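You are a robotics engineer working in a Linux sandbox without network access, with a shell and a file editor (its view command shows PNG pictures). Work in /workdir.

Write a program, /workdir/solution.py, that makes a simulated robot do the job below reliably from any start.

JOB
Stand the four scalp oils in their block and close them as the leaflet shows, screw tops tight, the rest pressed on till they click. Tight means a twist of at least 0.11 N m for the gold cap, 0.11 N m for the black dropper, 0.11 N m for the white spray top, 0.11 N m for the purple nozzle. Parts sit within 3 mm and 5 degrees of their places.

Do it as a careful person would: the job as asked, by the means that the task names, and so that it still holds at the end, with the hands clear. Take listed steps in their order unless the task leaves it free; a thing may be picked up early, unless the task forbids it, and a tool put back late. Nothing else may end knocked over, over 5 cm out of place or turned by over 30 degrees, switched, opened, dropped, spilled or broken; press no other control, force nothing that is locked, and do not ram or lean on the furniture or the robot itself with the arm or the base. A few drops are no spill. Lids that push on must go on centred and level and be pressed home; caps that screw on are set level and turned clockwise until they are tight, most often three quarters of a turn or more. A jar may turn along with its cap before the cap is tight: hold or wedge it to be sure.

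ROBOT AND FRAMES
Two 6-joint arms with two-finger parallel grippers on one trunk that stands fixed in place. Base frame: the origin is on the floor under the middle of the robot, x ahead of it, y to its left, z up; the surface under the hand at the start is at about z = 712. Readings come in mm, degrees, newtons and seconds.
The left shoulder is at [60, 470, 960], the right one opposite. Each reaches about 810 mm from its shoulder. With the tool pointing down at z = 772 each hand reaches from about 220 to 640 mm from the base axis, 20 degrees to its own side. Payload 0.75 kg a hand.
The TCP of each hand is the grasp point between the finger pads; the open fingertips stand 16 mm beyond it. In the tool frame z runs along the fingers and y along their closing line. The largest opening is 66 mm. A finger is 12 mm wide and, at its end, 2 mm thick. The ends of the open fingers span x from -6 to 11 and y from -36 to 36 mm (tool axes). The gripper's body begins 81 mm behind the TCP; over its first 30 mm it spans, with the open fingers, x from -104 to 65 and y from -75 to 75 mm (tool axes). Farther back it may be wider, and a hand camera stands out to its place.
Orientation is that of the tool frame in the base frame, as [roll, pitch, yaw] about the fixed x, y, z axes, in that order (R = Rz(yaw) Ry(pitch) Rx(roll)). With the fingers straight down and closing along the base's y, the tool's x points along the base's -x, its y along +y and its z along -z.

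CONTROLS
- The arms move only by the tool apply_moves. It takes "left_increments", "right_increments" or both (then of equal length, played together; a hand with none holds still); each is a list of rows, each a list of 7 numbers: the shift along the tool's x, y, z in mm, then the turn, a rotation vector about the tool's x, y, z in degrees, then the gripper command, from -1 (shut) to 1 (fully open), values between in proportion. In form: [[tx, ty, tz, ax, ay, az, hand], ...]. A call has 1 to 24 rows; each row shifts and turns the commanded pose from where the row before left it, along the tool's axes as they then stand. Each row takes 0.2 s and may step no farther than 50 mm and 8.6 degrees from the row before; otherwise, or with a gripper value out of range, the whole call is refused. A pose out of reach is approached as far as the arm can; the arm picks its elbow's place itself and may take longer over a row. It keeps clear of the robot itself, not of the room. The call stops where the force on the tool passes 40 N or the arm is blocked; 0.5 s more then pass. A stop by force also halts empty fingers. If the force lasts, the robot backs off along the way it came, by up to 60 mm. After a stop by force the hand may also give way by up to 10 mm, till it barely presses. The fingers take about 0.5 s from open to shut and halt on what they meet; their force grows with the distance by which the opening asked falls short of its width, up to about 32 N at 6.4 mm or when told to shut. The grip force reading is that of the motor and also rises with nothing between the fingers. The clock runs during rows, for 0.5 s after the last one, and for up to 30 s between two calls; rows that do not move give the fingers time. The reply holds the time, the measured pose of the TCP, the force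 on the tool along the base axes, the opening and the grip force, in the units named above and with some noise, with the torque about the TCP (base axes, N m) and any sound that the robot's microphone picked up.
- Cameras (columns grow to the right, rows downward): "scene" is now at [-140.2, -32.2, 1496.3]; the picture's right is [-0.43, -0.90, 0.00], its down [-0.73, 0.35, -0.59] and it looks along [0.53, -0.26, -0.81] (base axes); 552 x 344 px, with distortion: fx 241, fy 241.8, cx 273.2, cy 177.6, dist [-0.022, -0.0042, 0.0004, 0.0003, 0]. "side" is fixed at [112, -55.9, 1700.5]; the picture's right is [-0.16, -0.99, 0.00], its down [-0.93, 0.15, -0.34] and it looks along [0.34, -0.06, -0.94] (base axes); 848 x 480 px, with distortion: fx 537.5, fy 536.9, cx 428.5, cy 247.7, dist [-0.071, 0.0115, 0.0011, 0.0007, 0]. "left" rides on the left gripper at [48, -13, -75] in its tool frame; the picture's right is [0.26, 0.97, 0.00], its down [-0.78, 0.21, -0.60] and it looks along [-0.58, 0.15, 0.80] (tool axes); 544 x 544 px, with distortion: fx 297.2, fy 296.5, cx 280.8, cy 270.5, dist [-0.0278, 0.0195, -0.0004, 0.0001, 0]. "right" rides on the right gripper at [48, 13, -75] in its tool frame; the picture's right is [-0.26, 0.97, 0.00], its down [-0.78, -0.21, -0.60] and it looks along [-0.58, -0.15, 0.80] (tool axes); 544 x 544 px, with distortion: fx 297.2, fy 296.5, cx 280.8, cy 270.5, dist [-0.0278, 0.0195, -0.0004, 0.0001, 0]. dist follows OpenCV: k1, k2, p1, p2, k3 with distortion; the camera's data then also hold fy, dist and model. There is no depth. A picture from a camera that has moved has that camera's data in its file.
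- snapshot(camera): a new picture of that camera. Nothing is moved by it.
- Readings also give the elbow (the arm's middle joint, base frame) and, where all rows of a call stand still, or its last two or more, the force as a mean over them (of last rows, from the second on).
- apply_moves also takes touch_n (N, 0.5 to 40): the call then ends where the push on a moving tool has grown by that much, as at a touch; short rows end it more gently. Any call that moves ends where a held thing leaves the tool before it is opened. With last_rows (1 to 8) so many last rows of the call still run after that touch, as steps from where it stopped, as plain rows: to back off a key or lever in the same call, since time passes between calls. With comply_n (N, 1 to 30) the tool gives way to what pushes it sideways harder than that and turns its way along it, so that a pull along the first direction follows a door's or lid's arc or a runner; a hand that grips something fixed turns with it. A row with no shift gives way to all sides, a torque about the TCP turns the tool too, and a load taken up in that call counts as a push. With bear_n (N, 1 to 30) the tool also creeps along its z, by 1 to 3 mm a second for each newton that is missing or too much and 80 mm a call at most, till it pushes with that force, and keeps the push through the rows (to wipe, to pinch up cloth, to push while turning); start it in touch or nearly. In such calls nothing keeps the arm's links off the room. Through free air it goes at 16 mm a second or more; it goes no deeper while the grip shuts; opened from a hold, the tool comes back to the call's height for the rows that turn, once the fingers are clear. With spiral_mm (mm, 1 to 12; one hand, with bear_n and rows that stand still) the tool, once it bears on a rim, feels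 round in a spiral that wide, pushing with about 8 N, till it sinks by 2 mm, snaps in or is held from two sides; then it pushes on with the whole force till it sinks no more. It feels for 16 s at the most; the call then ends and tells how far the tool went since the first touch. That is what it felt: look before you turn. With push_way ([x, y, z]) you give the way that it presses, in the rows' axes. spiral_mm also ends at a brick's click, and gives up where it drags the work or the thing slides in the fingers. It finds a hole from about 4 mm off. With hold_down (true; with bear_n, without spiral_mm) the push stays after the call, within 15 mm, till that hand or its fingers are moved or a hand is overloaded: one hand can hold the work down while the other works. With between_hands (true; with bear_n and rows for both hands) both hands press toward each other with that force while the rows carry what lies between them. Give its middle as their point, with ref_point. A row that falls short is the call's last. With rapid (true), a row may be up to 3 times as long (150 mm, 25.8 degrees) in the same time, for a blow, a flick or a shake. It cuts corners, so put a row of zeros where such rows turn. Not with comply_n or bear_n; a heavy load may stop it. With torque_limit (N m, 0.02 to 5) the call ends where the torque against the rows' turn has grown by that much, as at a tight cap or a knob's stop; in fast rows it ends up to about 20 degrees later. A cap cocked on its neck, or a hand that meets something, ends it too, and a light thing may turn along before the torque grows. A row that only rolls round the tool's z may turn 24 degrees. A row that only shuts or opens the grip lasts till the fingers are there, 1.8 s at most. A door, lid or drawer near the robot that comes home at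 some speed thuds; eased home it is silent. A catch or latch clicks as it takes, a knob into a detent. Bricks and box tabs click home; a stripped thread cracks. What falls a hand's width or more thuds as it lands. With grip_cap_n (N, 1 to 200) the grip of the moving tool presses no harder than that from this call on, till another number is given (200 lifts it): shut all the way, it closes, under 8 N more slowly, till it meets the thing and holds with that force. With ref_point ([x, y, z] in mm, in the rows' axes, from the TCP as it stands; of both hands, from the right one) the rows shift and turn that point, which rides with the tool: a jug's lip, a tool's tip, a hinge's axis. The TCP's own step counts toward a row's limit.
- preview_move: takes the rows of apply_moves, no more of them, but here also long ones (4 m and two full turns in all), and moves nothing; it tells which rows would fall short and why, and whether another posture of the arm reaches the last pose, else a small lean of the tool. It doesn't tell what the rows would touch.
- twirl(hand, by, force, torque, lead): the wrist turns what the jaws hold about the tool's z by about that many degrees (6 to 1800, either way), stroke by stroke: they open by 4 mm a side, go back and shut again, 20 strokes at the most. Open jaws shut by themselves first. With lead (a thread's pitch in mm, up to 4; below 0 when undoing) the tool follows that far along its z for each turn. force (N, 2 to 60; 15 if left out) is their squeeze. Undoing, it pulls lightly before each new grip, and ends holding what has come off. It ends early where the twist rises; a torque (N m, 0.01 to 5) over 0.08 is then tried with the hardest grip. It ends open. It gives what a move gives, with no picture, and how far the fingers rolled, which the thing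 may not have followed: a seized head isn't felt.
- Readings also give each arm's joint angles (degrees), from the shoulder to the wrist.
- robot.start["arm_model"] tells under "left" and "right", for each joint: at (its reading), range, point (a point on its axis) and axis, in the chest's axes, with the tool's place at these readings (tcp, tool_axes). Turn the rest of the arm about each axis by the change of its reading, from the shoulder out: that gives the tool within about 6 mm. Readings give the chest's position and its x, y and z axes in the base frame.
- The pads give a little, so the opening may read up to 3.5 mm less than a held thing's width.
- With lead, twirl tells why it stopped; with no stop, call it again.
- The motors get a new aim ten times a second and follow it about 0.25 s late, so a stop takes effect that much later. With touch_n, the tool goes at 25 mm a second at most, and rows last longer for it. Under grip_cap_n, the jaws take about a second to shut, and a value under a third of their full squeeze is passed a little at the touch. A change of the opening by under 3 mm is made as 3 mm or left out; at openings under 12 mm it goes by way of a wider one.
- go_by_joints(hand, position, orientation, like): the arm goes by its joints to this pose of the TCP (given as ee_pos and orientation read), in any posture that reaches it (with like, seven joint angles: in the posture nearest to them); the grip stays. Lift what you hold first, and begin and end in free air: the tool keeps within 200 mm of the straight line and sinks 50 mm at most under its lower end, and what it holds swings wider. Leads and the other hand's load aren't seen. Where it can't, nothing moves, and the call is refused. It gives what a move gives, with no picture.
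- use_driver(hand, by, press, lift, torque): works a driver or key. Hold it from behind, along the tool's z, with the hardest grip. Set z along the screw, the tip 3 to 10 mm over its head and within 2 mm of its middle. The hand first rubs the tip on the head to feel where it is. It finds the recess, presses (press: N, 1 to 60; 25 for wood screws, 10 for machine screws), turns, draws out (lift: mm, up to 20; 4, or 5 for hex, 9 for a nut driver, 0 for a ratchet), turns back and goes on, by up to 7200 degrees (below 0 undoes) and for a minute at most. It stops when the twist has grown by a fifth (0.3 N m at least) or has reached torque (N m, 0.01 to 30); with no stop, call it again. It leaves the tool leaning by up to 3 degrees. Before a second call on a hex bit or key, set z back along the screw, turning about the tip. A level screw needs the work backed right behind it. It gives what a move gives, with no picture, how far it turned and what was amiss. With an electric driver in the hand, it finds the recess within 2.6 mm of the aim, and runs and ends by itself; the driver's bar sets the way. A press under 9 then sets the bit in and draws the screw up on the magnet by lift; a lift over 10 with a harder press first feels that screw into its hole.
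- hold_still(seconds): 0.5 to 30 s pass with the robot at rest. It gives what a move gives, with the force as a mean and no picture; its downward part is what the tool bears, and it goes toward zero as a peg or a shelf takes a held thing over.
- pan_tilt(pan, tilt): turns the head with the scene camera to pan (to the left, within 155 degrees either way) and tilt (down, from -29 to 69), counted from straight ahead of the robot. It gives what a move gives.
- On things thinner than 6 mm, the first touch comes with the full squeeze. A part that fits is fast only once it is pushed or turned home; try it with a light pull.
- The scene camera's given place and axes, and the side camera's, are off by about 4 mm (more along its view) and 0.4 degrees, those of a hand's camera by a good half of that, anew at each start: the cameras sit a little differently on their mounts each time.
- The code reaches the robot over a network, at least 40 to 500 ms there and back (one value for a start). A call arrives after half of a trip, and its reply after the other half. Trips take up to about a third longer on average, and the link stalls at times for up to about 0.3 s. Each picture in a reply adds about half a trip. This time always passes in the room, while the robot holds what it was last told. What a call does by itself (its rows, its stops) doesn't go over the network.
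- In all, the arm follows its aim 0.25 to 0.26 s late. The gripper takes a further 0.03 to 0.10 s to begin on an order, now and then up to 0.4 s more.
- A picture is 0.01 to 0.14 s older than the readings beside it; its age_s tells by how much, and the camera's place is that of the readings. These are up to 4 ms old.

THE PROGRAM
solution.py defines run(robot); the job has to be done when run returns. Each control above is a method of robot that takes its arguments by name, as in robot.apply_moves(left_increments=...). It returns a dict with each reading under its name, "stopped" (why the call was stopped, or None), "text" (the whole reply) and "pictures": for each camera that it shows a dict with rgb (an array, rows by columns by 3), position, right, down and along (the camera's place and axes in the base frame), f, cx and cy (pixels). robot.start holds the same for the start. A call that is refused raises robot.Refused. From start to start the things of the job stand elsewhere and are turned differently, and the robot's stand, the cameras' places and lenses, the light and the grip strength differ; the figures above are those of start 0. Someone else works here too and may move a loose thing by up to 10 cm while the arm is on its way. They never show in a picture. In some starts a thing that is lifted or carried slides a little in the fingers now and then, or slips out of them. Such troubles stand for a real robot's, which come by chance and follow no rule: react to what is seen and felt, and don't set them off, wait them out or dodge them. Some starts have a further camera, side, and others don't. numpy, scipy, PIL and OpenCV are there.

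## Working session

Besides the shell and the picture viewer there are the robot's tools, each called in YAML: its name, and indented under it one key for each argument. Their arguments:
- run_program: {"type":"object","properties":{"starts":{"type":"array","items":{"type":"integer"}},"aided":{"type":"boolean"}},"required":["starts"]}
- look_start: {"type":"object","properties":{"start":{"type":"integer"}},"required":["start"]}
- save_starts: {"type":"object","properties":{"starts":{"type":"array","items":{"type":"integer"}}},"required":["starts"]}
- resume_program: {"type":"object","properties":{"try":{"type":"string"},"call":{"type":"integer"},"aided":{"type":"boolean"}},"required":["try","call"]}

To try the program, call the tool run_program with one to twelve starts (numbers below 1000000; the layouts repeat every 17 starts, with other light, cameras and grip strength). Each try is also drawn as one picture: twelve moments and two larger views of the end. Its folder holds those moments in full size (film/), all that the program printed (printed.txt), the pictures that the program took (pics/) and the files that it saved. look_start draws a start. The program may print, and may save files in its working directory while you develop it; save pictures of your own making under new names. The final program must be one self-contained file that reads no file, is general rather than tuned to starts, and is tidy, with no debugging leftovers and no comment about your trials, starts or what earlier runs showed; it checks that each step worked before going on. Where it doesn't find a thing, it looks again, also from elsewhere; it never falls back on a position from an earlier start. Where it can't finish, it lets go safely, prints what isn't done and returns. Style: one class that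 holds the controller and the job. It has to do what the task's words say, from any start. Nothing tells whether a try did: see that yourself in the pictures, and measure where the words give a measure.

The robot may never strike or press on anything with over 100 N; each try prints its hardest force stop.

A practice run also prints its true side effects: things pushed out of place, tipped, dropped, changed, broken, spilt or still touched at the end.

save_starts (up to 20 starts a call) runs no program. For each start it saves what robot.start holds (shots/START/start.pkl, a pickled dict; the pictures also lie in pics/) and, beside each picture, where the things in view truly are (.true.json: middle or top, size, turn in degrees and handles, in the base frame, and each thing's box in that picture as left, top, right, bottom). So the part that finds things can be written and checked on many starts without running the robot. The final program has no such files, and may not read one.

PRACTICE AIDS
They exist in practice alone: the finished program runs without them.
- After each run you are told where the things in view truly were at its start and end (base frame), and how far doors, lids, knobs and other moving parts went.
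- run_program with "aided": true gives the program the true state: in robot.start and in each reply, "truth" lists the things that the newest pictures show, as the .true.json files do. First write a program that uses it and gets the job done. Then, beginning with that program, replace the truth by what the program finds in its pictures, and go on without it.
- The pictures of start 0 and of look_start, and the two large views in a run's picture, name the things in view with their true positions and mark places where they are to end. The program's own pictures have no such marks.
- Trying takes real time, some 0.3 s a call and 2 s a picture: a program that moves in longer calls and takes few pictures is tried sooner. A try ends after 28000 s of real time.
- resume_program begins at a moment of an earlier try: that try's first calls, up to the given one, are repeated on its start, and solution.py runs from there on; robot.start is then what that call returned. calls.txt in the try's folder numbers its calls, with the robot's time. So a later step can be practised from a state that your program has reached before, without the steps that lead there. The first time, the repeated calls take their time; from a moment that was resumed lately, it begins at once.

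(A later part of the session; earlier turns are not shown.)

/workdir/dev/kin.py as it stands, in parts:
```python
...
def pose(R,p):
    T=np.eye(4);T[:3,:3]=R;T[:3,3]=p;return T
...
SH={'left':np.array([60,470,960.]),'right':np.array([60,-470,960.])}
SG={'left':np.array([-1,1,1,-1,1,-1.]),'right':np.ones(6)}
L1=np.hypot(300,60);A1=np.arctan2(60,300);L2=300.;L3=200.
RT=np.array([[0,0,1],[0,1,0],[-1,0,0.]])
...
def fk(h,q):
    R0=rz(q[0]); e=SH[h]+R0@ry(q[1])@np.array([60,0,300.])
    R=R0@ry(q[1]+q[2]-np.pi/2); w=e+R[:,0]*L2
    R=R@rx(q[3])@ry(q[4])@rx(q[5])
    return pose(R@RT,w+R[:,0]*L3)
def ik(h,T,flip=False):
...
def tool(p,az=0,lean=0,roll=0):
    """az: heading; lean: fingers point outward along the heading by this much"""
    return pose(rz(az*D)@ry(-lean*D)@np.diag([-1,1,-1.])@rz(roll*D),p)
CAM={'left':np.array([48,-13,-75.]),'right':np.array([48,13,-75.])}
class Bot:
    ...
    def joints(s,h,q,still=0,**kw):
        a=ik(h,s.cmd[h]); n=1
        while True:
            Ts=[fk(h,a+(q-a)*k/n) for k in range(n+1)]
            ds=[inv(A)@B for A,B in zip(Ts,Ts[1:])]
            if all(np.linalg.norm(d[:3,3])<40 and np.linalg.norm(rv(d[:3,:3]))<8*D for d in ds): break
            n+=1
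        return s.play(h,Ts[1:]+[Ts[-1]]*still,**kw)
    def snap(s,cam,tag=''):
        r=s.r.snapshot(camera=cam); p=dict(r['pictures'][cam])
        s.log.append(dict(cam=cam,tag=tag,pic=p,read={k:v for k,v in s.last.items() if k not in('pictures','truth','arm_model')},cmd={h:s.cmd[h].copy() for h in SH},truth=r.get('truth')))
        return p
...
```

run_program:
  starts: [5]

```text
start 5: the program ran to its end; ended at 251 s after 154 calls; force stops 0; side effects: none; picture: runs/004_start5/film.png
truly, at the start (base frame, mm): brown square bottle middle [444.0, 304.0, 752.0], turned 31.0 degrees; blue square bottle middle [570.0, 216.0, 752.0], turned 146.0 degrees; green square bottle middle [618.0, 338.0, 760.0], turned -14.0 degrees; pink square bottle middle [317.0, 157.0, 762.0], turned -107.0 degrees; roller ball plug middle [409.0, -142.0, 795.0], turned 13.0 degrees; gold cap middle [590.0, 107.0, 724.0], turned -65.0 degrees; black dropper middle [422.0, -196.0, 787.0], turned 13.0 degrees; white spray top middle [435.0, -249.0, 776.0], turned 13.0 degrees; clear spray cover middle [313.0, 62.0, 724.0], turned 140.0 degrees; purple nozzle middle [290.0, -161.0, 723.0], turned -65.0 degrees; red tip cap middle [530.0, -261.0, 719.0], turned 71.0 degrees; dropper stand middle [422.0, -196.0, 752.0], turned -77.0 degrees; marble bottle block middle [446.0, 90.0, 729.0], turned -90.0 degrees; brass leg middle [296.0, -400.0, 765.0], turned 0.0 degrees; brass leg middle [296.0, -450.0, 765.0], turned 0.0 degrees
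truly, at the end (base frame, mm): brown square bottle middle [444.0, 304.0, 752.0], turned 31.0 degrees; blue square bottle middle [570.0, 216.0, 752.0], turned 146.0 degrees; green square bottle middle [618.0, 338.0, 760.0], turned -14.0 degrees; pink square bottle middle [317.0, 157.0, 762.0], turned -107.0 degrees; roller ball plug middle [409.0, -142.0, 795.0], turned 13.0 degrees; gold cap middle [590.0, 107.0, 724.0], turned -65.0 degrees; black dropper middle [422.0, -196.0, 787.0], turned 13.0 degrees; white spray top middle [435.0, -249.0, 776.0], turned 13.0 degrees; clear spray cover middle [313.0, 62.0, 724.0], turned 140.0 degrees; purple nozzle middle [290.0, -161.0, 723.0], turned -65.0 degrees; red tip cap middle [530.0, -261.0, 719.0], turned 71.0 degrees; dropper stand middle [422.0, -196.0, 752.0], turned -77.0 degrees; marble bottle block middle [446.0, 90.0, 729.0], turned -90.0 degrees; brass leg middle [296.0, -400.0, 765.0], turned 0.0 degrees; brass leg middle [296.0, -450.0, 765.0], turned 0.0 degrees
left [ 319.95  149.58 1015.67] [319.6, 149.9, 1015.9] [-50.92  11.03  84.15  -0.09  85.66 -50.81] [-50.9  11.1  84.1  -0.1  85.6 -50.7]
right [ 335.4  -109.06 1025.13] [335.1, -109.4, 1025.6] [52.71 19.43 70.08 -0.1  91.3  52.9 ] [52.7 19.6 69.9 -0.1 91.4 52.8]
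```

```bash
cd /workdir; sed -i 's/L1=np.hypot(300,60);A1=np.arctan2(60,300);L2=300.;L3=200./L1=np.hypot(300,59.55);A1=np.arctan2(59.55,300);L2=300.;L3=199.75/; s/np.array(\[60,0,300.\])/np.array([59.55,0,300.])/' dev/kin.py; awk 'NR<=31 || NR==32 || /dith|arr/' runs/004_start5/log.txt | cut -c1-130
```

```text
gbj       [-0.17  0.19  0.03  0.08  0.18 -0.19] [-0.4, -0.8, 2.1] [0.03, 0.09, 0.01]
arr       [-0.16  0.18  0.1   0.08  0.12 -0.19] [0.2, 0.7, 1.9] [0.01, 0.13, 0.02]
j0 +3     [-0.02  0.21  0.3  -0.02 -0.12 -0.11] [2.2, -0.7, 1.8] [0.13, 0.12, -0.02]
j0 +0     [ 0.08  0.24  0.32 -0.02 -0.16 -0.02] [-0.2, 1.2, 0.8] [-0.07, 0.01, 0.01]
j0 -3     [ 0.07  0.27  0.36  0.08 -0.13 -0.05] [0.6, 0.2, 1.9] [-0.03, -0.01, 0.0]
j0 +0     [ 0.12  0.22  0.47 -0.02 -0.19  0.23] [-0.3, 0.2, 1.8] [0.01, -0.04, -0.06]
j1 +3     [ 0.14  0.3   0.34  0.03 -0.04  0.14] [-1.3, 1.8, 0.4] [-0.03, -0.05, 0.01]
j1 +0     [ 0.1   1.86  0.43  0.09 -0.08 -0.03] [1.8, -0.5, -1.3] [0.06, -0.02, -0.01]
j1 -3     [ 0.07  1.9   0.34  0.04 -0.03 -0.05] [0.7, 0.3, -2.9] [-0.08, -0.13, 0.0]
j1 +0     [ 0.1   0.31  0.24 -0.03 -0.05  0.01] [-0.8, 0.6, 0.0] [0.07, 0.02, 0.01]
j2 +3     [ 0.11  0.34  0.06  0.03 -0.1   0.  ] [0.4, -0.8, 1.2] [-0.01, 0.03, 0.0]
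j2 +0     [ 0.01  0.52  0.37  0.04  0.21 -0.1 ] [-3.9, 2.3, -0.9] [-0.08, -0.05, -0.02]
j2 -3     [-0.    0.56  0.76  0.08  0.18 -0.12] [-3.5, 1.7, -2.5] [-0.01, -0.07, -0.01]
j2 +0     [-0.03  0.57 -0.06  0.07  0.2  -0.15] [2.1, -0.5, 1.2] [0.05, 0.08, 0.0]
j3 +3     [ 0.    0.56  0.17 -0.51  0.18  0.05] [1.6, -1.2, 1.1] [-0.04, 0.01, -0.01]
j3 +0     [-0.01  0.54  0.17  0.27  0.21 -0.09] [1.1, -0.2, 0.9] [0.05, -0.01, 0.01]
j3 -3     [-0.01  0.55  0.21  0.31  0.09 -0.2 ] [0.7, 0.4, 0.5] [0.03, -0.04, 0.0]
j3 +0     [-0.    0.57  0.2  -0.26  0.12 -0.03] [0.3, 0.2, -0.2] [0.05, 0.02, 0.02]
j4 +3     [-0.01  0.59  0.24  0.02 -0.33 -0.01] [0.4, -0.5, -0.3] [-0.02, -0.12, 0.01]
j4 +0     [-0.02  0.56  0.23  0.04  0.41 -0.03] [0.0, 0.4, 1.2] [0.07, 0.11, 0.0]
j4 -3     [-0.03  0.52  0.35  0.    0.23 -0.13] [1.7, -1.7, 1.9] [0.09, 0.07, 0.01]
j4 +0     [ 0.    0.58  0.43 -0.04 -0.31 -0.08] [1.8, -0.9, -0.5] [-0.08, -0.12, 0.03]
j5 +3     [ 0.02  0.56  0.43 -0.1   0.01 -0.05] [1.0, -1.0, 1.0] [0.11, 0.11, 0.03]
j5 +0     [-0.01  0.57  0.44 -0.05 -0.01  0.21] [0.8, -0.9, 0.7] [0.08, 0.08, -0.03]
j5 -3     [ 0.02  0.57  0.45 -0.1  -0.02  0.55] [-1.3, 0.4, -0.3] [0.01, -0.06, -0.03]
j5 +0     [-0.    0.57  0.44 -0.06 -0.01 -0.09] [-0.4, 0.3, 0.5] [0.07, 0.04, 0.01]
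dith1 16  [-0.11  0.78  0.65  0.14 -0.12 -0.25] [-1.5, 1.9, -1.9] [-0.11, -0.02, -0.01]
dith2 16  [-0.06  0.97  0.54 -0.07 -0.21 -0.04] [0.9, -1.2, -1.1] [-0.02, 0.04, 0.02]
dith1 8   [-0.01  0.68  0.59 -0.17 -0.18 -0.06] [0.9, -1.1, -0.3] [-0.03, 0.03, 0.05]
dith2 8   [ 0.12  0.95  0.32 -0.18  0.02 -0.02] [0.4, 0.6, -0.8] [-0.11, -0.1, 0.02]
dith1 16  [-0.05  1.21  0.43  0.12 -0.03 -0.08] [2.4, -0.6, -1.5] [-0.07, -0.01, 0.05]
dith2 16  [-0.03  0.53  0.6  -0.07  0.17 -0.  ] [-0.7, 1.8, -0.6] [0.01, 0.03, 0.0]
dith1 8   [-0.11  1.18  0.26 -0.09  0.16 -0.08] [2.2, -1.6, -0.7] [0.03, 0.13, 0.06]
dith2 8   [-0.02  0.7   0.13  0.16  0.18  0.03] [1.4, -0.5, 1.2] [0.06, 0.08, -0.01]
arr       [-0.1  -0.1   1.44  0.22  0.09 -0.3 ] [-5.9, 3.6, 0.0] [0.05, 0.13, -0.04]
dith1 16  [0.03 0.75 0.34 0.06 0.32 0.09] [0.1, -0.1, 0.0] [0.01, -0.03, -0.03]
dith2 16  [ 0.04  0.67  0.57 -0.01  0.07 -0.07] [0.8, -1.3, -0.1] [0.01, 0.06, -0.02]
dith1 8   [-0.03  0.5   0.31  0.01  0.3  -0.04] [-4.2, 2.2, -0.5] [-0.09, -0.1, 0.0]
dith2 8   [ 0.17  0.88  0.62  0.03 -0.19  0.33] [4.5, -3.1, 0.9] [0.14, 0.06, -0.02]
dith1 16  [ 0.04  1.58  0.16 -0.15  0.45  0.37] [2.9, -1.9, -1.2] [0.04, 0.03, -0.03]
dith2 16  [ 0.12  1.21 -0.16 -0.18  0.54  0.17] [2.6, -3.1, 0.6] [0.14, 0.11, 0.0]
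dith1 8   [ 0.11  1.45  0.53 -0.11  0.02  0.22] [6.4, -4.0, -0.9] [0.12, 0.07, 0.0]
dith2 8   [ 0.2   1.06  1.04 -0.1  -0.2   0.2 ] [-0.8, 0.8, -1.1] [-0.01, -0.01, 0.01]
arr       [ 0.31  0.74 -0.37 -0.12  0.48  0.37] [2.9, -0.6, -1.0] [0.04, 0.06, -0.04]
dith1 16  [ 0.23  0.28  0.2  -0.09  0.05  0.37] [0.3, -0.2, -1.9] [-0.07, -0.06, 0.0]
dith2 16  [ 0.17  0.22  0.17 -0.11  0.05  0.53] [0.6, -0.7, 0.7] [0.09, 0.11, 0.0]
dith1 8   [ 0.27  0.6   0.02 -0.02  0.11  0.59] [2.8, -0.3, -0.7] [0.02, 0.02, -0.02]
dith2 8   [ 0.18  0.33  0.29  0.06 -0.02  0.34] [-1.8, 0.3, 0.7] [0.05, 0.14, 0.0]
dith1 16  [ 0.28  0.34  0.   -0.2   0.21  0.49] [-0.4, -0.1, 0.0] [-0.04, -0.11, 0.01]
dith2 16  [ 0.31  0.43  0.05 -0.17  0.17  0.41] [0.9, 0.0, -0.9] [0.0, -0.01, 0.01]
dith1 8   [ 0.22  0.74 -0.12 -0.2   0.35  0.62] [1.1, -0.7, -0.1] [-0.01, 0.05, 0.0]
dith2 8   [ 0.35  0.46 -0.11 -0.34  0.55  0.84] [0.2, -1.0, 1.0] [0.07, 0.09, -0.03]
```

```bash
cd /workdir; cat >> dev/kin.py <<'E'
def heading(h,p): return np.degrees(np.arctan2(p[1]-SH[h][1],p[0]-SH[h][0]))
def cam_R(h):
    s=1 if h=='left' else -1
    a=np.array([-0.58,0.15*s,0.80]);a/=np.linalg.norm(a); r=np.array([0.26*s,0.97,0]); r-=a*(r@a); r/=np.linalg.norm(r)
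    return np.stack([r,np.cross(a,r),a],1)
def view(h,P,dist,az,lean,roll=0,up=12):
    T=tool([0,0,0],az,lean,roll); ray=cam_R(h)@np.array([0,-np.sin(up*D),np.cos(up*D)])
    T[:3,3]=np.array(P)-T[:3,:3]@(CAM[h]+ray*dist); return T
E
cat > solution.py <<'E'
import sys,pickle; sys.path.insert(0,'/workdir/dev')
from kin import *
np.set_printoptions(precision=2,suppress=True,linewidth=200)
def run(robot):
    b=Bot(robot); T={t['name']:np.array(t['centre']) for t in robot.start['truth']}
    def go(h,X,tag):
        q=ik(h,X)
        if q is None or abs(q[5])>170*D or q[4]>120*D or X[2,3]<T.get('zmin',835): print('skip',tag,X[2,3]); return
        b.joints(h,q,still=2); b.snap(h,tag)
    b.joints('right',ik('right',tool([300,-400,1000],az=20)))
    B=T['marble bottle block']; rng=np.random.default_rng(0)
    for h in SH:
        for i in range(26):
            P=B+[0,rng.uniform(-30,70) if h=='left' else rng.uniform(-100,-30),17]
            go(h,view(h,P,rng.uniform(220,330),heading(h,P)+rng.uniform(-35,35),rng.uniform(-20,35),rng.choice([0,0,0,-50,50,-90,90]),up=20),'block')
        names=['brown square bottle','blue square bottle','green square bottle','pink square bottle','gold cap','clear spray cover'] if h=='left' else ['roller ball plug','black dropper','white spray top','purple nozzle','red tip cap']
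        for n in names:
            P=T[n]
            for lean,roll in [(-10,0),(15,0),(0,70),(0,-70)]:
                X=view(h,P,150,heading(h,P),lean,roll,up=5)
                ray=X[:3,:3]@cam_R(h)@np.array([0,-np.sin(5*D),np.cos(5*D)])
                zmin=850
                if X[2,3]<zmin: X[:3,3]+=ray*(zmin-X[2,3])/ray[2]
                go(h,X,n)
        b.joints(h,ik(h,tool([300,400 if h=='left' else -400,1000],az=0)))
    pickle.dump(b.log,open('log.pkl','wb'))
E
```

```text
(no output)
```

run_program:
  starts: [5]
  aided: true

```text
start 5: the program ran to its end; ended at 293 s after 156 calls; force stops 0; side effects: none; picture: runs/005_start5/film.png
truly, at the start (base frame, mm): brown square bottle middle [444.0, 304.0, 752.0], turned 31.0 degrees; blue square bottle middle [570.0, 216.0, 752.0], turned 146.0 degrees; green square bottle middle [618.0, 338.0, 760.0], turned -14.0 degrees; pink square bottle middle [317.0, 157.0, 762.0], turned -107.0 degrees; roller ball plug middle [409.0, -142.0, 795.0], turned 13.0 degrees; gold cap middle [590.0, 107.0, 724.0], turned -65.0 degrees; black dropper middle [422.0, -196.0, 787.0], turned 13.0 degrees; white spray top middle [435.0, -249.0, 776.0], turned 13.0 degrees; clear spray cover middle [313.0, 62.0, 724.0], turned 140.0 degrees; purple nozzle middle [290.0, -161.0, 723.0], turned -65.0 degrees; red tip cap middle [530.0, -261.0, 719.0], turned 71.0 degrees; dropper stand middle [422.0, -196.0, 752.0], turned -77.0 degrees; marble bottle block middle [446.0, 90.0, 729.0], turned -90.0 degrees; brass leg middle [296.0, -400.0, 765.0], turned 0.0 degrees; brass leg middle [296.0, -450.0, 765.0], turned 0.0 degrees
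truly, at the end (base frame, mm): brown square bottle middle [444.0, 304.0, 752.0], turned 31.0 degrees; blue square bottle middle [570.0, 216.0, 752.0], turned 146.0 degrees; green square bottle middle [618.0, 338.0, 760.0], turned -14.0 degrees; pink square bottle middle [317.0, 157.0, 762.0], turned -107.0 degrees; roller ball plug middle [409.0, -142.0, 795.0], turned 13.0 degrees; gold cap middle [590.0, 107.0, 724.0], turned -65.0 degrees; black dropper middle [422.0, -196.0, 787.0], turned 13.0 degrees; white spray top middle [435.0, -249.0, 776.0], turned 13.0 degrees; clear spray cover middle [313.0, 62.0, 724.0], turned 140.0 degrees; purple nozzle middle [290.0, -161.0, 723.0], turned -65.0 degrees; red tip cap middle [530.0, -261.0, 719.0], turned 71.0 degrees; brass leg middle [296.0, -400.0, 765.0], turned 0.0 degrees; brass leg middle [296.0, -450.0, 765.0], turned 0.0 degrees; brass leg middle [296.0, -500.0, 765.0], turned 0.0 degrees; brass leg middle [296.0, -550.0, 765.0], turned 0.0 degrees; leg block middle [296.0, -475.0, 722.0], turned -90.0 degrees
skip block 908.2030584626136
skip block 927.4662394494254
skip block 898.7005681841138
skip block 924.9044789527533
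skip block 910.2157442566304
skip block 950.2886475987577
skip gold cap 850.0
skip gold cap 850.0
skip gold cap 850.0
skip block 970.8593846330948
skip block 942.3878441462734
skip block 905.2453033912416
skip block 967.576638118423
skip block 946.4664274576103
skip block 881.3552585002942
skip block 886.5616509395622
skip block 983.5356853719619
skip block 975.0925854762348
skip block 946.2544293751238
skip block 933.7024049931375
```

```bash
cd /workdir; cat > dev/viz.py <<'E'
import cv2,numpy as np,pickle
def sheet(ims,path,cols=4,labels=None,size=None):
    ims=[np.ascontiguousarray(i) for i in ims]
    if size: ims=[cv2.resize(i,(size,size*i.shape[0]//i.shape[1]),interpolation=cv2.INTER_AREA if size<i.shape[1] else cv2.INTER_CUBIC) for i in ims]
    H=max(i.shape[0] for i in ims);W=max(i.shape[1] for i in ims)
    rows=-(-len(ims)//cols); S=np.zeros((rows*H,cols*W,3),np.uint8)
    for k,i in enumerate(ims):
        y,x=k//cols*H,k%cols*W; S[y:y+i.shape[0],x:x+i.shape[1]]=i
        cv2.putText(S,str(labels[k] if labels is not None else k),(x+3,y+15),0,.5,(255,255,0),1)
    cv2.imwrite(path,S[...,::-1])
def crop(im,c,r,z=1):
    p=cv2.copyMakeBorder(im,r,r,r,r,cv2.BORDER_CONSTANT); x,y=[int(np.clip(round(v),0,im.shape[1-k]-1)) for k,v in enumerate(c)]
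    return cv2.resize(p[y:y+2*r,x:x+2*r],None,fx=z,fy=z,interpolation=cv2.INTER_CUBIC)
def cam_T(p):
    T=np.eye(4);R=np.stack([p['right'],p['down'],p['along']],1);u,_,vt=np.linalg.svd(R);T[:3,:3]=u@vt;T[:3,3]=p['position'];return T
def proj(p,X,T=None):
    T=cam_T(p) if T is None else T
    Y=(np.atleast_2d(X)-T[:3,3])@T[:3,:3]; x=Y[:,0]/Y[:,2];y=Y[:,1]/Y[:,2];r2=x*x+y*y;k1,k2,p1,p2,k3=p['dist']
    g=1+r2*(k1+r2*(k2+r2*k3))
    return np.stack([p['f']*(x*g+2*p1*x*y+p2*(r2+2*x*x))+p['cx'],p['fy']*(y*g+p1*(r2+2*y*y)+2*p2*x*y)+p['cy']],1)
E
python3 - <<'E'
import sys; sys.path.insert(0,'dev')
from viz import *
L=pickle.load(open('runs/005_start5/log.pkl','rb'))
print([(i,l['cam'][0],l['tag'][:6]) for i,l in enumerate(L)])
print(L[0]['truth'][:2])
ims=[]
for i in [0,3,7,41,45,48]:
    p=L[i]['pic']; im=p['rgb'].copy()
    X=np.array([[446+a*36,90+b*132,746] for a,b in [(-1,-1),(-1,1),(1,1),(1,-1)]])
    cv2.polylines(im,[proj(p,X).round().astype(np.int32)],True,(0,255,0),1); ims.append(im)
sheet(ims,'tmp/a.png',3)
E
```

```text
[(0, 'l', 'block'), (1, 'l', 'block'), (2, 'l', 'block'), (3, 'l', 'block'), (4, 'l', 'block'), (5, 'l', 'block'), (6, 'l', 'block'), (7, 'l', 'block'), (8, 'l', 'block'), (9, 'l', 'block'), (10, 'l', 'block'), (11, 'l', 'block'), (12, 'l', 'block'), (13, 'l', 'block'), (14, 'l', 'block'), (15, 'l', 'block'), (16, 'l', 'block'), (17, 'l', 'block'), (18, 'l', 'block'), (19, 'l', 'block'), (20, 'l', 'brown '), (21, 'l', 'brown '), (22, 'l', 'brown '), (23, 'l', 'brown '), (24, 'l', 'blue s'), (25, 'l', 'blue s'), (26, 'l', 'blue s'), (27, 'l', 'blue s'), (28, 'l', 'green '), (29, 'l', 'green '), (30, 'l', 'green '), (31, 'l', 'green '), (32, 'l', 'pink s'), (33, 'l', 'pink s'), (34, 'l', 'pink s'), (35, 'l', 'pink s'), (36, 'l', 'gold c'), (37, 'l',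 'clear '), (38, 'l', 'clear '), (39, 'l', 'clear '), (40, 'l', 'clear '), (41, 'r', 'block'), (42, 'r', 'block'), (43, 'r', 'block'), (44, 'r', 'block'), (45, 'r', 'block'), (46, 'r', 'block'), (47, 'r', 'block'), (48, 'r', 'block'), (49, 'r', 'block'), (50, 'r', 'block'), (51, 'r', 'block'), (52, 'r', 'block'), (53, 'r', 'block'), (54, 'r', 'block'), (55, 'r', 'block'), (56, 'r', 'roller'), (57, 'r', 'roller'), (58, 'r', 'roller'), (59, 'r', 'roller'), (60, 'r', 'black '), (61, 'r', 'black '), (62, 'r', 'black '), (63, 'r', 'black '), (64, 'r', 'white '), (65, 'r', 'white '), (66, 'r', 'white '), (67, 'r', 'white '), (68, 'r', 'purple'), (69, 'r', 'purple'), (70, 'r', 'purple'), (71, 'r', 'purple'), (72, 'r', 'red ti'), (73, 'r', 'red ti'), (74, 'r', 'red ti'), (75, 'r', 'red ti')]
[{'name': 'brown square bottle', 'centre': [444.0, 304.0, 752.0], 'size': [27.0, 27.0, 80.0], 'yaw': 31.0, 'tilt': 0, 'foot_top_z': [712.0, 792.0]}, {'name': 'blue square bottle', 'centre': [570.0, 216.0, 752.0], 'size': [34.0, 34.0, 80.0], 'yaw': 146.0, 'tilt': 0, 'foot_top_z': [712.0, 792.0]}]
```

View /workdir/tmp/a.png

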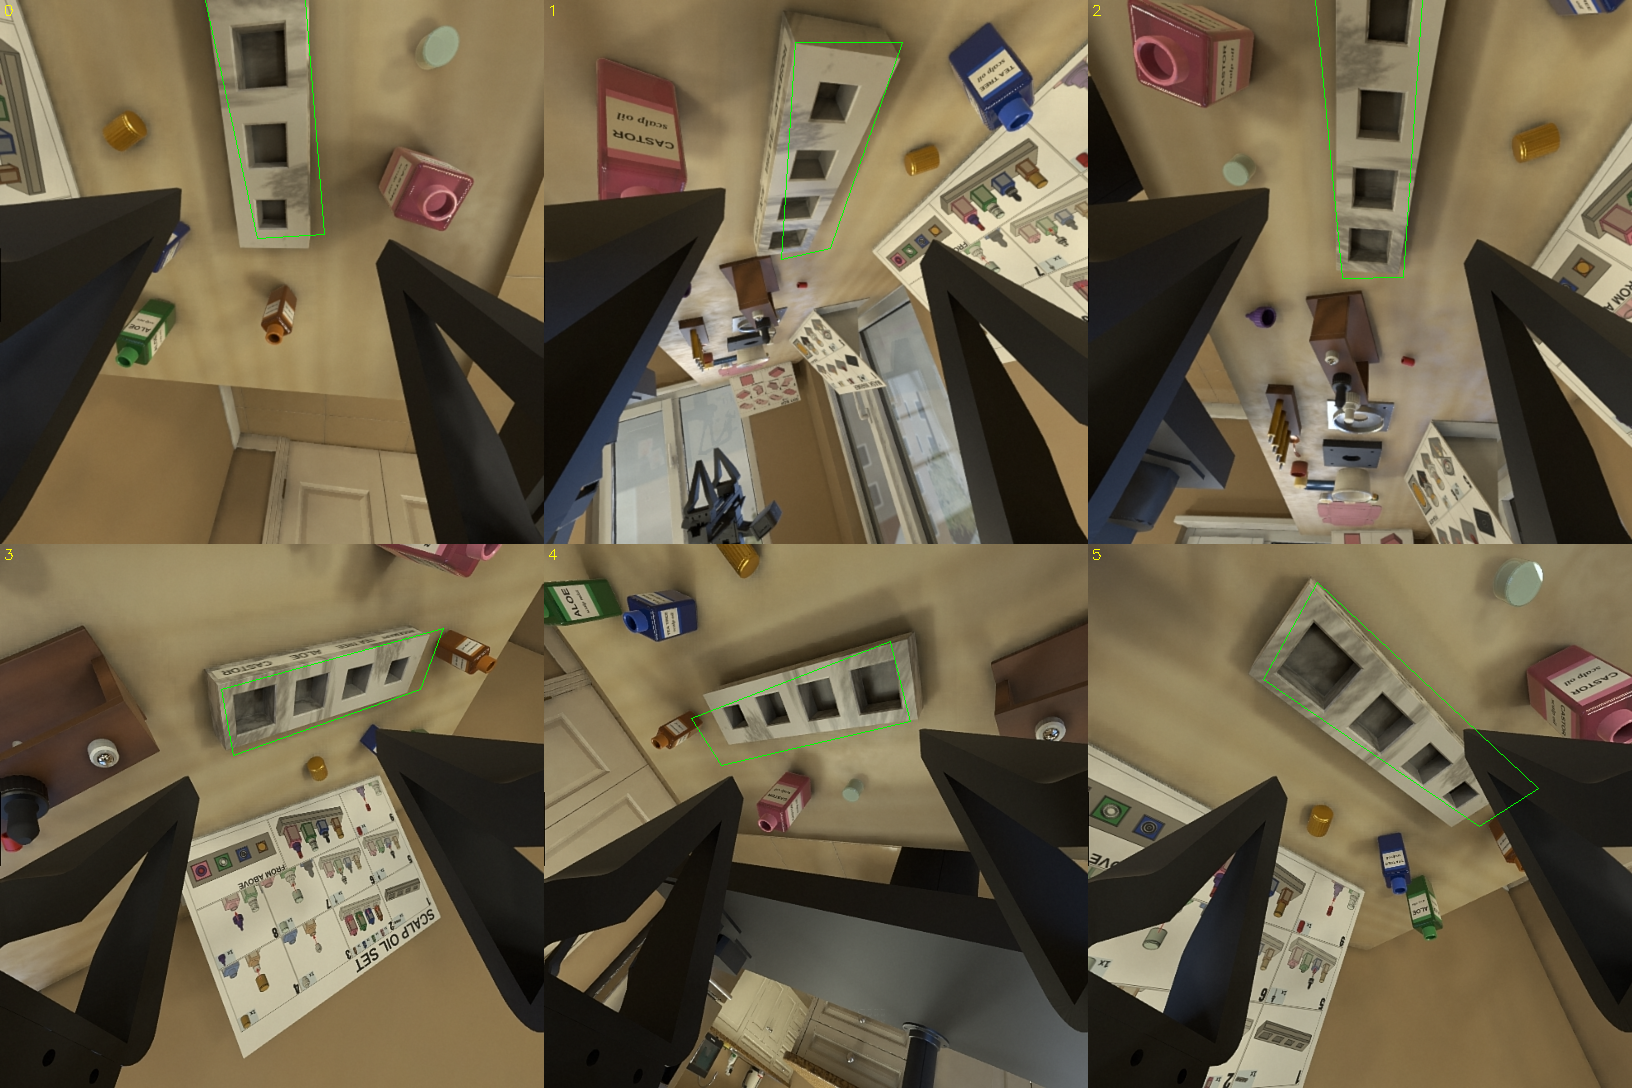

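```bash
cd /workdir; python3 - <<'E'
import sys; sys.path.insert(0,'dev')
from viz import *
L=pickle.load(open('runs/005_start5/log.pkl','rb'))
T={t['name']:t['centre'] for l in L for t in l['truth']}
ims=[];idx=[20,21,24,25,28,29,32,33,56,57,60,61,64,65,66,36,38,68,70,71,72,73,74,75]
for i in idx:
    p=L[i]['pic']; c=proj(p,T[L[i]['tag']])[0]
    r=100 if i<36 or 60<=i<68 else 50
    ims.append(crop(p['rgb'],c,r,130/r))
sheet(ims,'tmp/a.png',6,idx)
E
```

```text
(no output)
```

View /workdir/tmp/a.png

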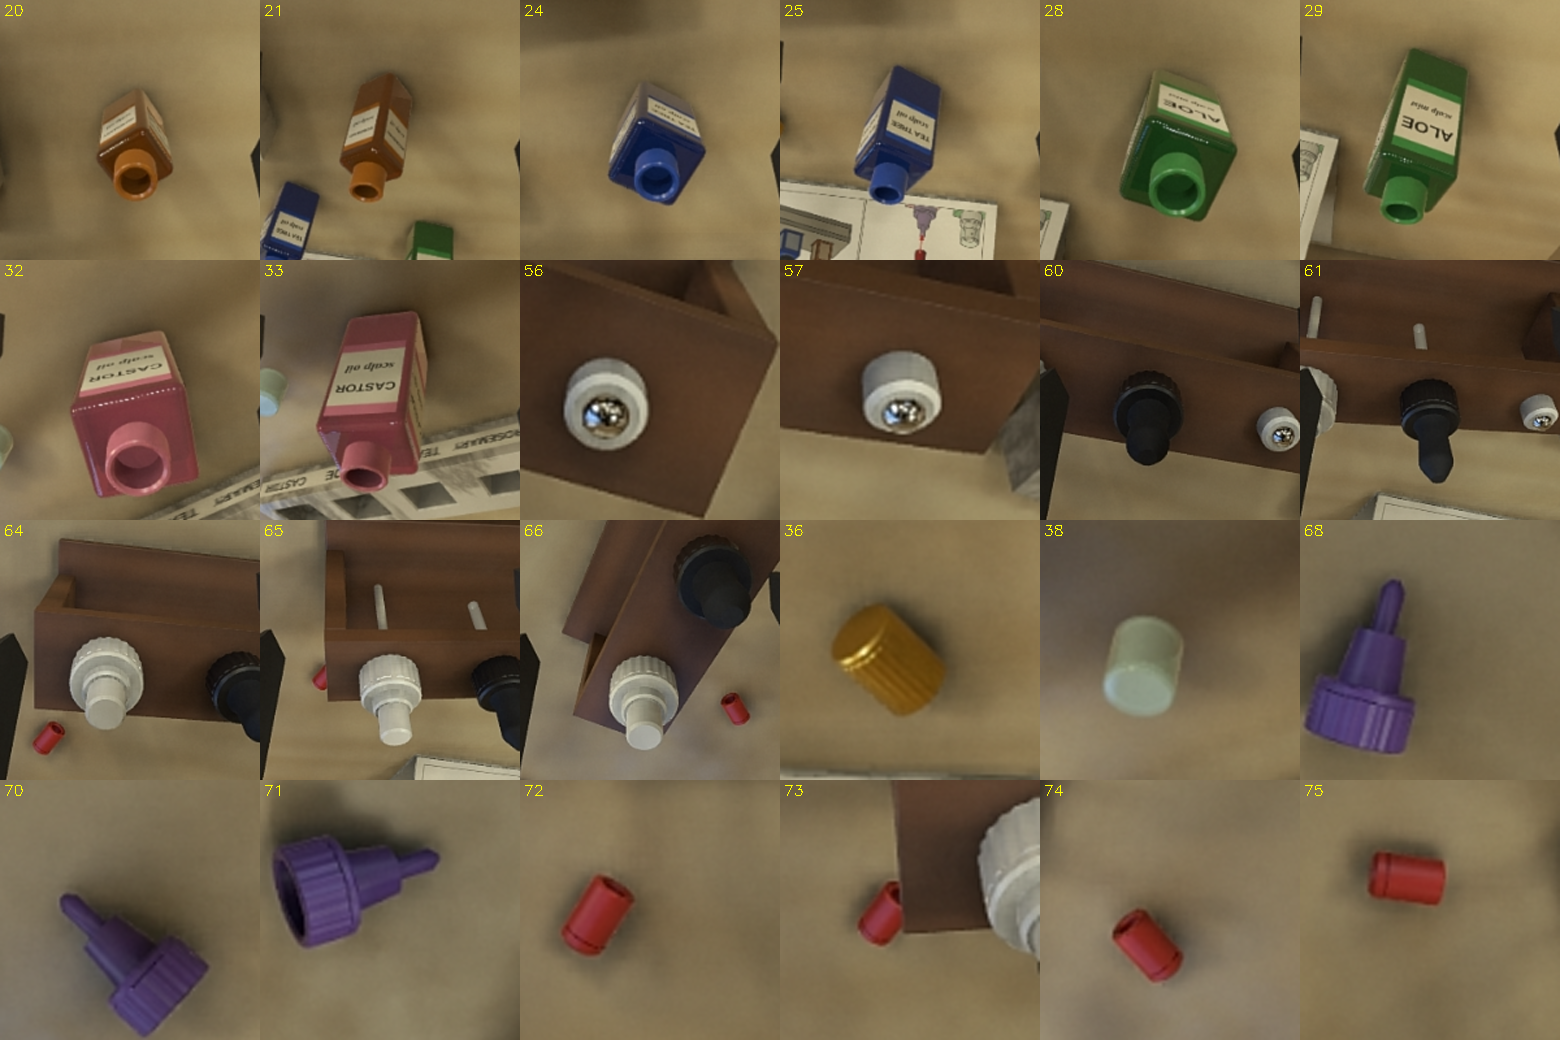

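```bash
cd /workdir; python3 - <<'E'
import sys; sys.path.insert(0,'dev')
from viz import *
L=pickle.load(open('runs/005_start5/log.pkl','rb'))
ims=[crop(L[0]['pic']['rgb'],(265,125),130,3),crop(L[3]['pic']['rgb'],(285,135),130,3),crop(L[48]['pic']['rgb'],(270,150),130,3),crop(L[41]['pic']['rgb'],(320,140),130,3)]
sheet(ims,'tmp/a.png',2)
E
```

```text
(no output)
```

View /workdir/tmp/a.png

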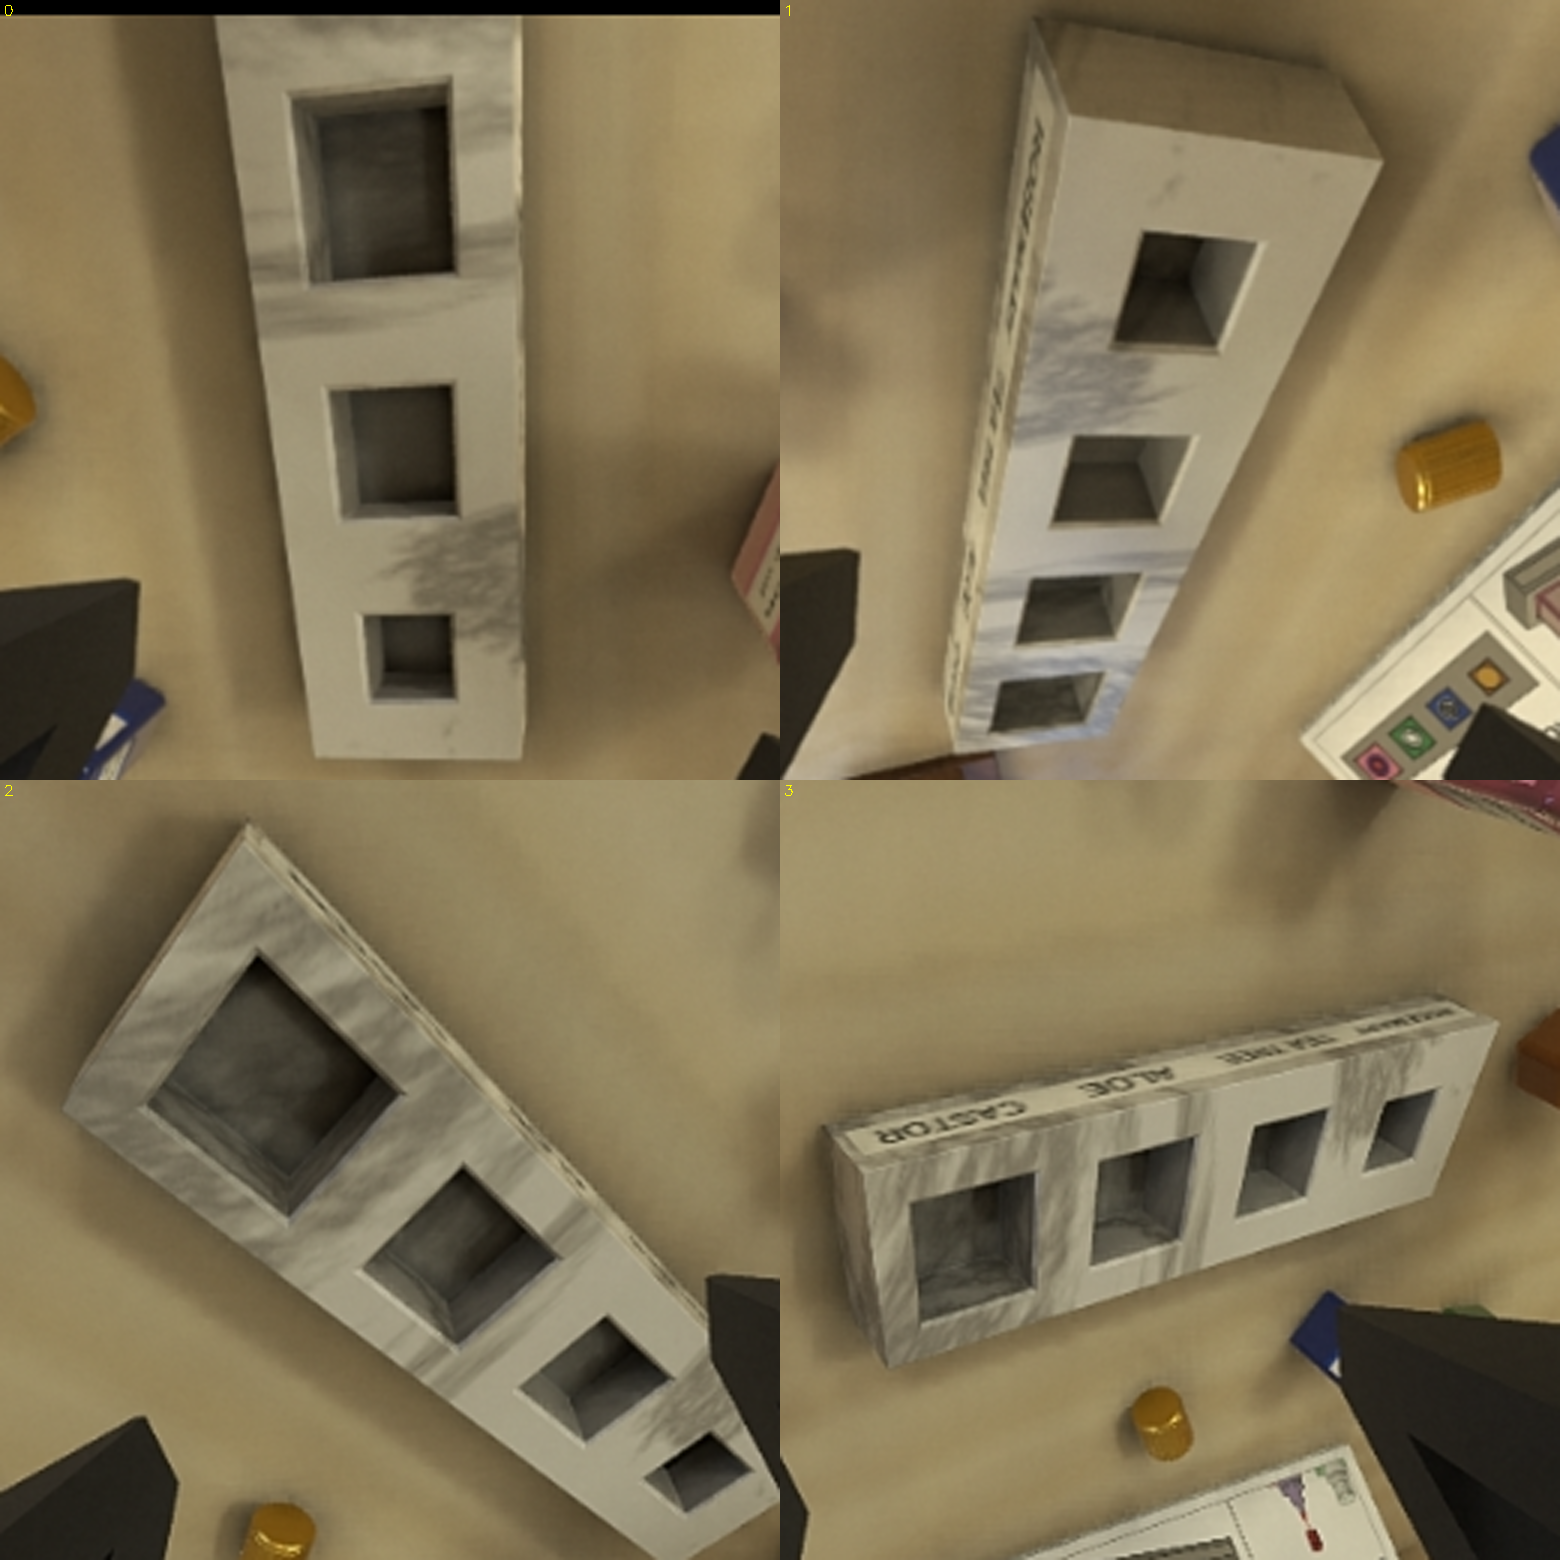

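```bash
cd /workdir; cat > dev/sfm.py <<'E'
"""dev: true camera poses from SIFT tie points + block edges"""
import sys; sys.path.insert(0,'/workdir/dev')
from viz import *; from kin import *
from scipy.optimize import least_squares
from scipy.sparse import lil_matrix
def K(p): return np.array([[p['f'],0,p['cx']],[0,p['fy'],p['cy']],[0,0,1]])
def undist(p,uv): return cv2.undistortPoints(np.asarray(uv,float).reshape(-1,1,2),K(p),np.array(p['dist'])).reshape(-1,2)
def block_edges(g):
    # block frame: x along base x, y along base y, z=0 at the top
    P=[];Tn=[];N=[];kind=[]
    def rect(cx,cy,hx,hy,z,k,step):
        for ax in (0,1):
            for s in (-1,1):
                h=(hx,hy); n=max(3,int(2*h[1-ax]/step))
                for t in (np.arange(n)+.5)/n*2-1:
                    p=[cx,cy,z]; p[ax]+=s*h[ax]; p[1-ax]+=t*(h[1-ax]-1.5); P.append(p); e=[0,0,0]; e[1-ax]=1; Tn.append(e); e=[0,0,0]; e[ax]=s; N.append(e); kind.append(k)
    rect(0,0,36,132,0,-1,5)
    for k in range(4):
        h=g[4+k]/2; rect(0,g[k],h,h,0,k,4 if 1 else 0) if 0 else None
        n=8
        for ax in (0,1):
            for s in (-1,1):
                for t in (np.arange(n)+.5)/n*2-1:
                    p=[0,g[k],0.]; p[ax]+=s*h; p[1-ax]+=t*(h-2); P.append(p); e=[0,0,0]; e[1-ax]=1; Tn.append(e); e=[0,0,0]; e[ax]=-s; N.append(e); kind.append(k)
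    return np.array(P,float),np.array(Tn,float),np.array(N,float),np.array(kind)
def profiles(img,uv,n,r,step=.5):
    s=np.arange(-r,r+1e-6,step); t=np.stack([-n[:,1],n[:,0]],1); out=0
    for a in (-1.5,0,1.5):
        m=(uv[:,None]+n[:,None]*s[None,:,None]+a*t[:,None]).astype(np.float32)
        out=out+cv2.remap(img,m[...,0],m[...,1],cv2.INTER_LINEAR,borderMode=cv2.BORDER_REPLICATE)
    return s,out/3
def normals(p,T,P,Tn,N):
    uv=proj(p,P,T); t=proj(p,P+Tn*.5,T)-uv; t/=np.linalg.norm(t,axis=1)[:,None]; n=np.stack([-t[:,1],t[:,0]],1)
    n*=np.sign(((proj(p,P+N*.5,T)-uv)*n).sum(1))[:,None]; return uv,n
def pert(T,x): return pose(rm(x[:3]*D)@T[:3,:3],T[:3,3]+x[3:6])
def fingers(l):
    m=(cv2.GaussianBlur(l['pic']['rgb'],(0,0),1.5).max(2)<62).astype(np.uint8)
    n,lab,st,_=cv2.connectedComponentsWithStats(m); m=np.isin(lab,[i for i in range(1,n) if st[i,4]>3000]).astype(np.uint8)
    return cv2.dilate(m,np.ones((11,11)))
def measure(l,T,B,g,r):
    p=l['pic']; P,Tn,N,kind=block_edges(g); P=P+B
    uv,n=normals(p,T,P,Tn,N); ok=(uv>6).all(1)&(uv<537).all(1)&((P-T[:3,3])@T[:3,2]>20)
    u=np.clip(uv,0,543).astype(int); ok&=l['fm'][u[:,1],u[:,0]]==0
    s,pr=profiles(l['img'],uv,n,r+1); d=pr[:,2:]-pr[:,:-2]; s=s[1:-1]
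    sc=np.where((kind>=0)[:,None],-d[...,0],np.sqrt(d[...,0]**2+4*d[...,1]**2+4*d[...,2]**2))
    sc2=sc*np.exp(-.5*(s/r*1.0)**2); k=np.clip(sc2.argmax(1),1,len(s)-2); i=np.arange(len(k))
    a,b,c=sc[i,k-1],sc[i,k],sc[i,k+1]; off=s[k]+.5*np.clip(.5*(a-c)/np.minimum(a-2*b+c,-1e-6),-1,1)
    ok&=b>1.0
    return ok,uv+n*off[:,None],n
def coarse(l,B,g):
    p=l['pic']; T0=cam_T(p); P,Tn,N,kind=block_edges(g); P=P+B
    gx=cv2.Sobel(cv2.GaussianBlur(l['img'][...,0],(0,0),1.5),cv2.CV_32F,1,0); gy=cv2.Sobel(cv2.GaussianBlur(l['img'][...,0],(0,0),1.5),cv2.CV_32F,0,1)
    gx[l['fm']>0]=0; gy[l['fm']>0]=0
    best=(-1e9,)
    for roll in np.arange(-7,7.1,1):
      for dz in (-14,-7,0,7,14):
        T=pose(T0[:3,:3]@rz(roll*D),T0[:3,3]+[0,0,dz]); uv,n=normals(p,T,P,Tn,N); S=0
        R=40; GX=cv2.copyMakeBorder(gx,2*R,2*R,2*R,2*R,0);GY=cv2.copyMakeBorder(gy,2*R,2*R,2*R,2*R,0)
        for (x,y),nn in list(zip(uv.round().astype(int),n))[::2]:
            if 0<=x<544 and 0<=y<544: S=S+np.clip(-(GX[y+R:y+3*R+1,x+R:x+3*R+1]*nn[0]+GY[y+R:y+3*R+1,x+R:x+3*R+1]*nn[1]),-10,10)
        k=np.unravel_index(S.argmax(),S.shape)
        if S[k]>best[0]: best=(S[k],T,uv+[k[1]-R,k[0]-R])
    _,T,uv=best; ok=(uv>0).all(1)&(uv<544).all(1)
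    x=least_squares(lambda x:np.r_[(proj(p,P[ok],pert(T,x))-uv[ok]).ravel(),x[3:]*2],np.zeros(6)).x
    return pert(T,x)
def refine(l,T,B,g):
    p=l['pic']; P=block_edges(g)[0]+B
    for r in (8,5,4,3,2):
        ok,e,n=measure(l,T,B,g,r)
        f=lambda x:((proj(p,P[ok],pert(T,x))-e[ok])*n[ok]).sum(1)
        x=least_squares(f,np.zeros(6),loss='cauchy',f_scale=r/4).x; res=f(x); T=pert(T,x)
    return T,res,(ok,e,n)
def prep(l):
    l['img']=cv2.GaussianBlur(cv2.cvtColor(l['pic']['rgb'].astype(np.float32)/255,cv2.COLOR_RGB2Lab),(0,0),.7); l['fm']=fingers(l)
if __name__=='__main__':
    L=[l for l in pickle.load(open('runs/005_start5/log.pkl','rb')) if l['tag']=='block']
    B=np.array([446,90,746.]); g=np.array([93,31,-31,-93,31,38,42,46.])
    for l in L: prep(l); l['T']=coarse(l,B,g)
    for it in range(4):
        for l in L: l['T'],l['res'],l['m']=refine(l,l['T'],B,g)
        def f(g):
            P=block_edges(g)[0]+B
            return np.concatenate([((proj(l['pic'],P[l['m'][0]],l['T'])-l['m'][1][l['m'][0]])*l['m'][2][l['m'][0]]).sum(1) for l in L])
        g=least_squares(f,g,loss='cauchy',f_scale=.7).x; print(g.round(2),np.median(np.abs(f(g))))
    ims=[]
    for l in L:
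        T0=cam_T(l['pic']); print(l['cam'],len(l['res']),'%.2f'%np.median(abs(l['res'])),(rv(l['T'][:3,:3]@T0[:3,:3].T)/D).round(2),(l['T'][:3,3]-T0[:3,3]).round(1))
        im=l['pic']['rgb'].copy()
        for u in proj(l['pic'],block_edges(g)[0]+B,l['T']).round().astype(int): cv2.circle(im,tuple(map(int,u)),1,(0,255,0),-1)
        ims.append(im[:330])
    sheet(ims,'tmp/a.png',6,size=272)
    pickle.dump([(l['T'],np.median(abs(l['res']))) for l in L],open('tmp/blockT5.pkl','wb'))
E
time python3 dev/sfm.py
```

```text
[ 93.75  31.94 -30.9  -94.96  29.49  36.12  40.08  44.69] 0.3202284037706013
[ 94.32  32.18 -31.05 -95.99  28.79  35.57  39.49  43.34] 0.2983835385535198
[ 94.47  32.27 -31.07 -96.16  28.63  35.43  39.34  43.18] 0.23930674230548282
[ 94.57  32.35 -31.08 -96.22  28.6   35.43  39.32  43.14] 0.23549585160536185
left 187 0.26 [-0.99  4.53  5.81] [19.4 -8.4 -4.4]
left 260 0.27 [-1.9   2.81  6.27] [  3.  -11.4   4.5]
left 244 0.34 [-1.76  3.13  6.29] [ 5.9 -8.9 -1.5]
left 257 0.32 [-2.16  3.45  6.82] [-0.1 -2.3  1.1]
left 260 0.31 [-2.33  2.54  6.08] [-2.7 -7.3 -2.4]
left 254 0.20 [-0.7   3.71  4.92] [  8.5 -10.3  -4.8]
left 255 0.21 [-1.28  3.89  5.11] [ 7.8 -8.1 -4. ]
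left 220 0.13 [-1.89  1.06  5.05] [-7.8 -3.2 -9.5]
left 175 0.17 [-1.05  1.13  4.36] [-1.5 -4.  -6.1]
left 222 0.35 [-2.23  3.55  6.46] [ 0.3 -3.5 -3.6]
left 221 0.32 [-2.61  3.3   6.28] [ 0.4  0.7 -5.7]
left 247 0.14 [-1.94  1.06  4.61] [-7.  -1.9 -7.8]
left 260 0.26 [-2.59  3.    6.09] [-0.9 -6.  -0.9]
left 232 0.26 [-1.04  3.72  5.8 ] [  8.4 -11.4  -2.1]
left 259 0.27 [-1.66  4.24  5.99] [ 13.4 -11.9   4.6]
left 254 0.27 [-2.05  3.35  6.28] [ 1.4 -7.6  3.9]
left 260 0.35 [-2.5   2.21  6.26] [-3.8 -1.5 -6.5]
left 219 0.27 [-1.77  4.72  6.76] [ 5.  -7.8  7.3]
left 239 0.19 [-3.1   3.26  6.09] [ 2.2  1.3 -7.9]
left 260 0.26 [-1.93  5.88  6.41] [23.1 -9.3  4.1]
right 260 0.22 [2.3  1.66 3.31] [ 19.7 -12.8   2.3]
right 260 0.16 [0.56 3.02 4.32] [11.3 -9.8  0.3]
right 259 0.11 [ 1.57 -1.17  2.42] [ 9.4 -7.1  7. ]
right 206 0.20 [0.04 6.07 3.5 ] [ 19.6 -11.5  14.3]
right 260 0.22 [3.64 0.18 4.74] [ 9.8 -3.4  4.6]
right 208 0.27 [1.47 5.96 4.72] [ 17.7 -11.1  11.1]
right 260 0.22 [3.54 1.6  5.23] [ 9.  -2.6  2.6]
right 236 0.15 [3.68 1.85 5.59] [  5.9 -13.2  -1.2]
right 207 0.22 [0.47 7.18 4.48] [ 20.4 -11.1  15.6]
right 260 0.31 [1.91 1.97 2.94] [ 19.4 -11.5   3.9]
right 168 0.35 [ 3.58 16.41  5.74] [76.6 -9.9 13.8]
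right 254 0.12 [3.97 0.55 4.43] [  4.  -13.8   5.7]
right 127 0.26 [-0.23  4.96  3.34] [10.3 -4.9  6.7]
right 186 0.18 [1.7  6.43 4.66] [ 20.5 -11.7  12.5]
right 231 0.20 [2.32 2.28 4.14] [ 13.9 -12.1   1.8]
real	0m18.043s
user	0m18.638s
sys	0m0.356s
```

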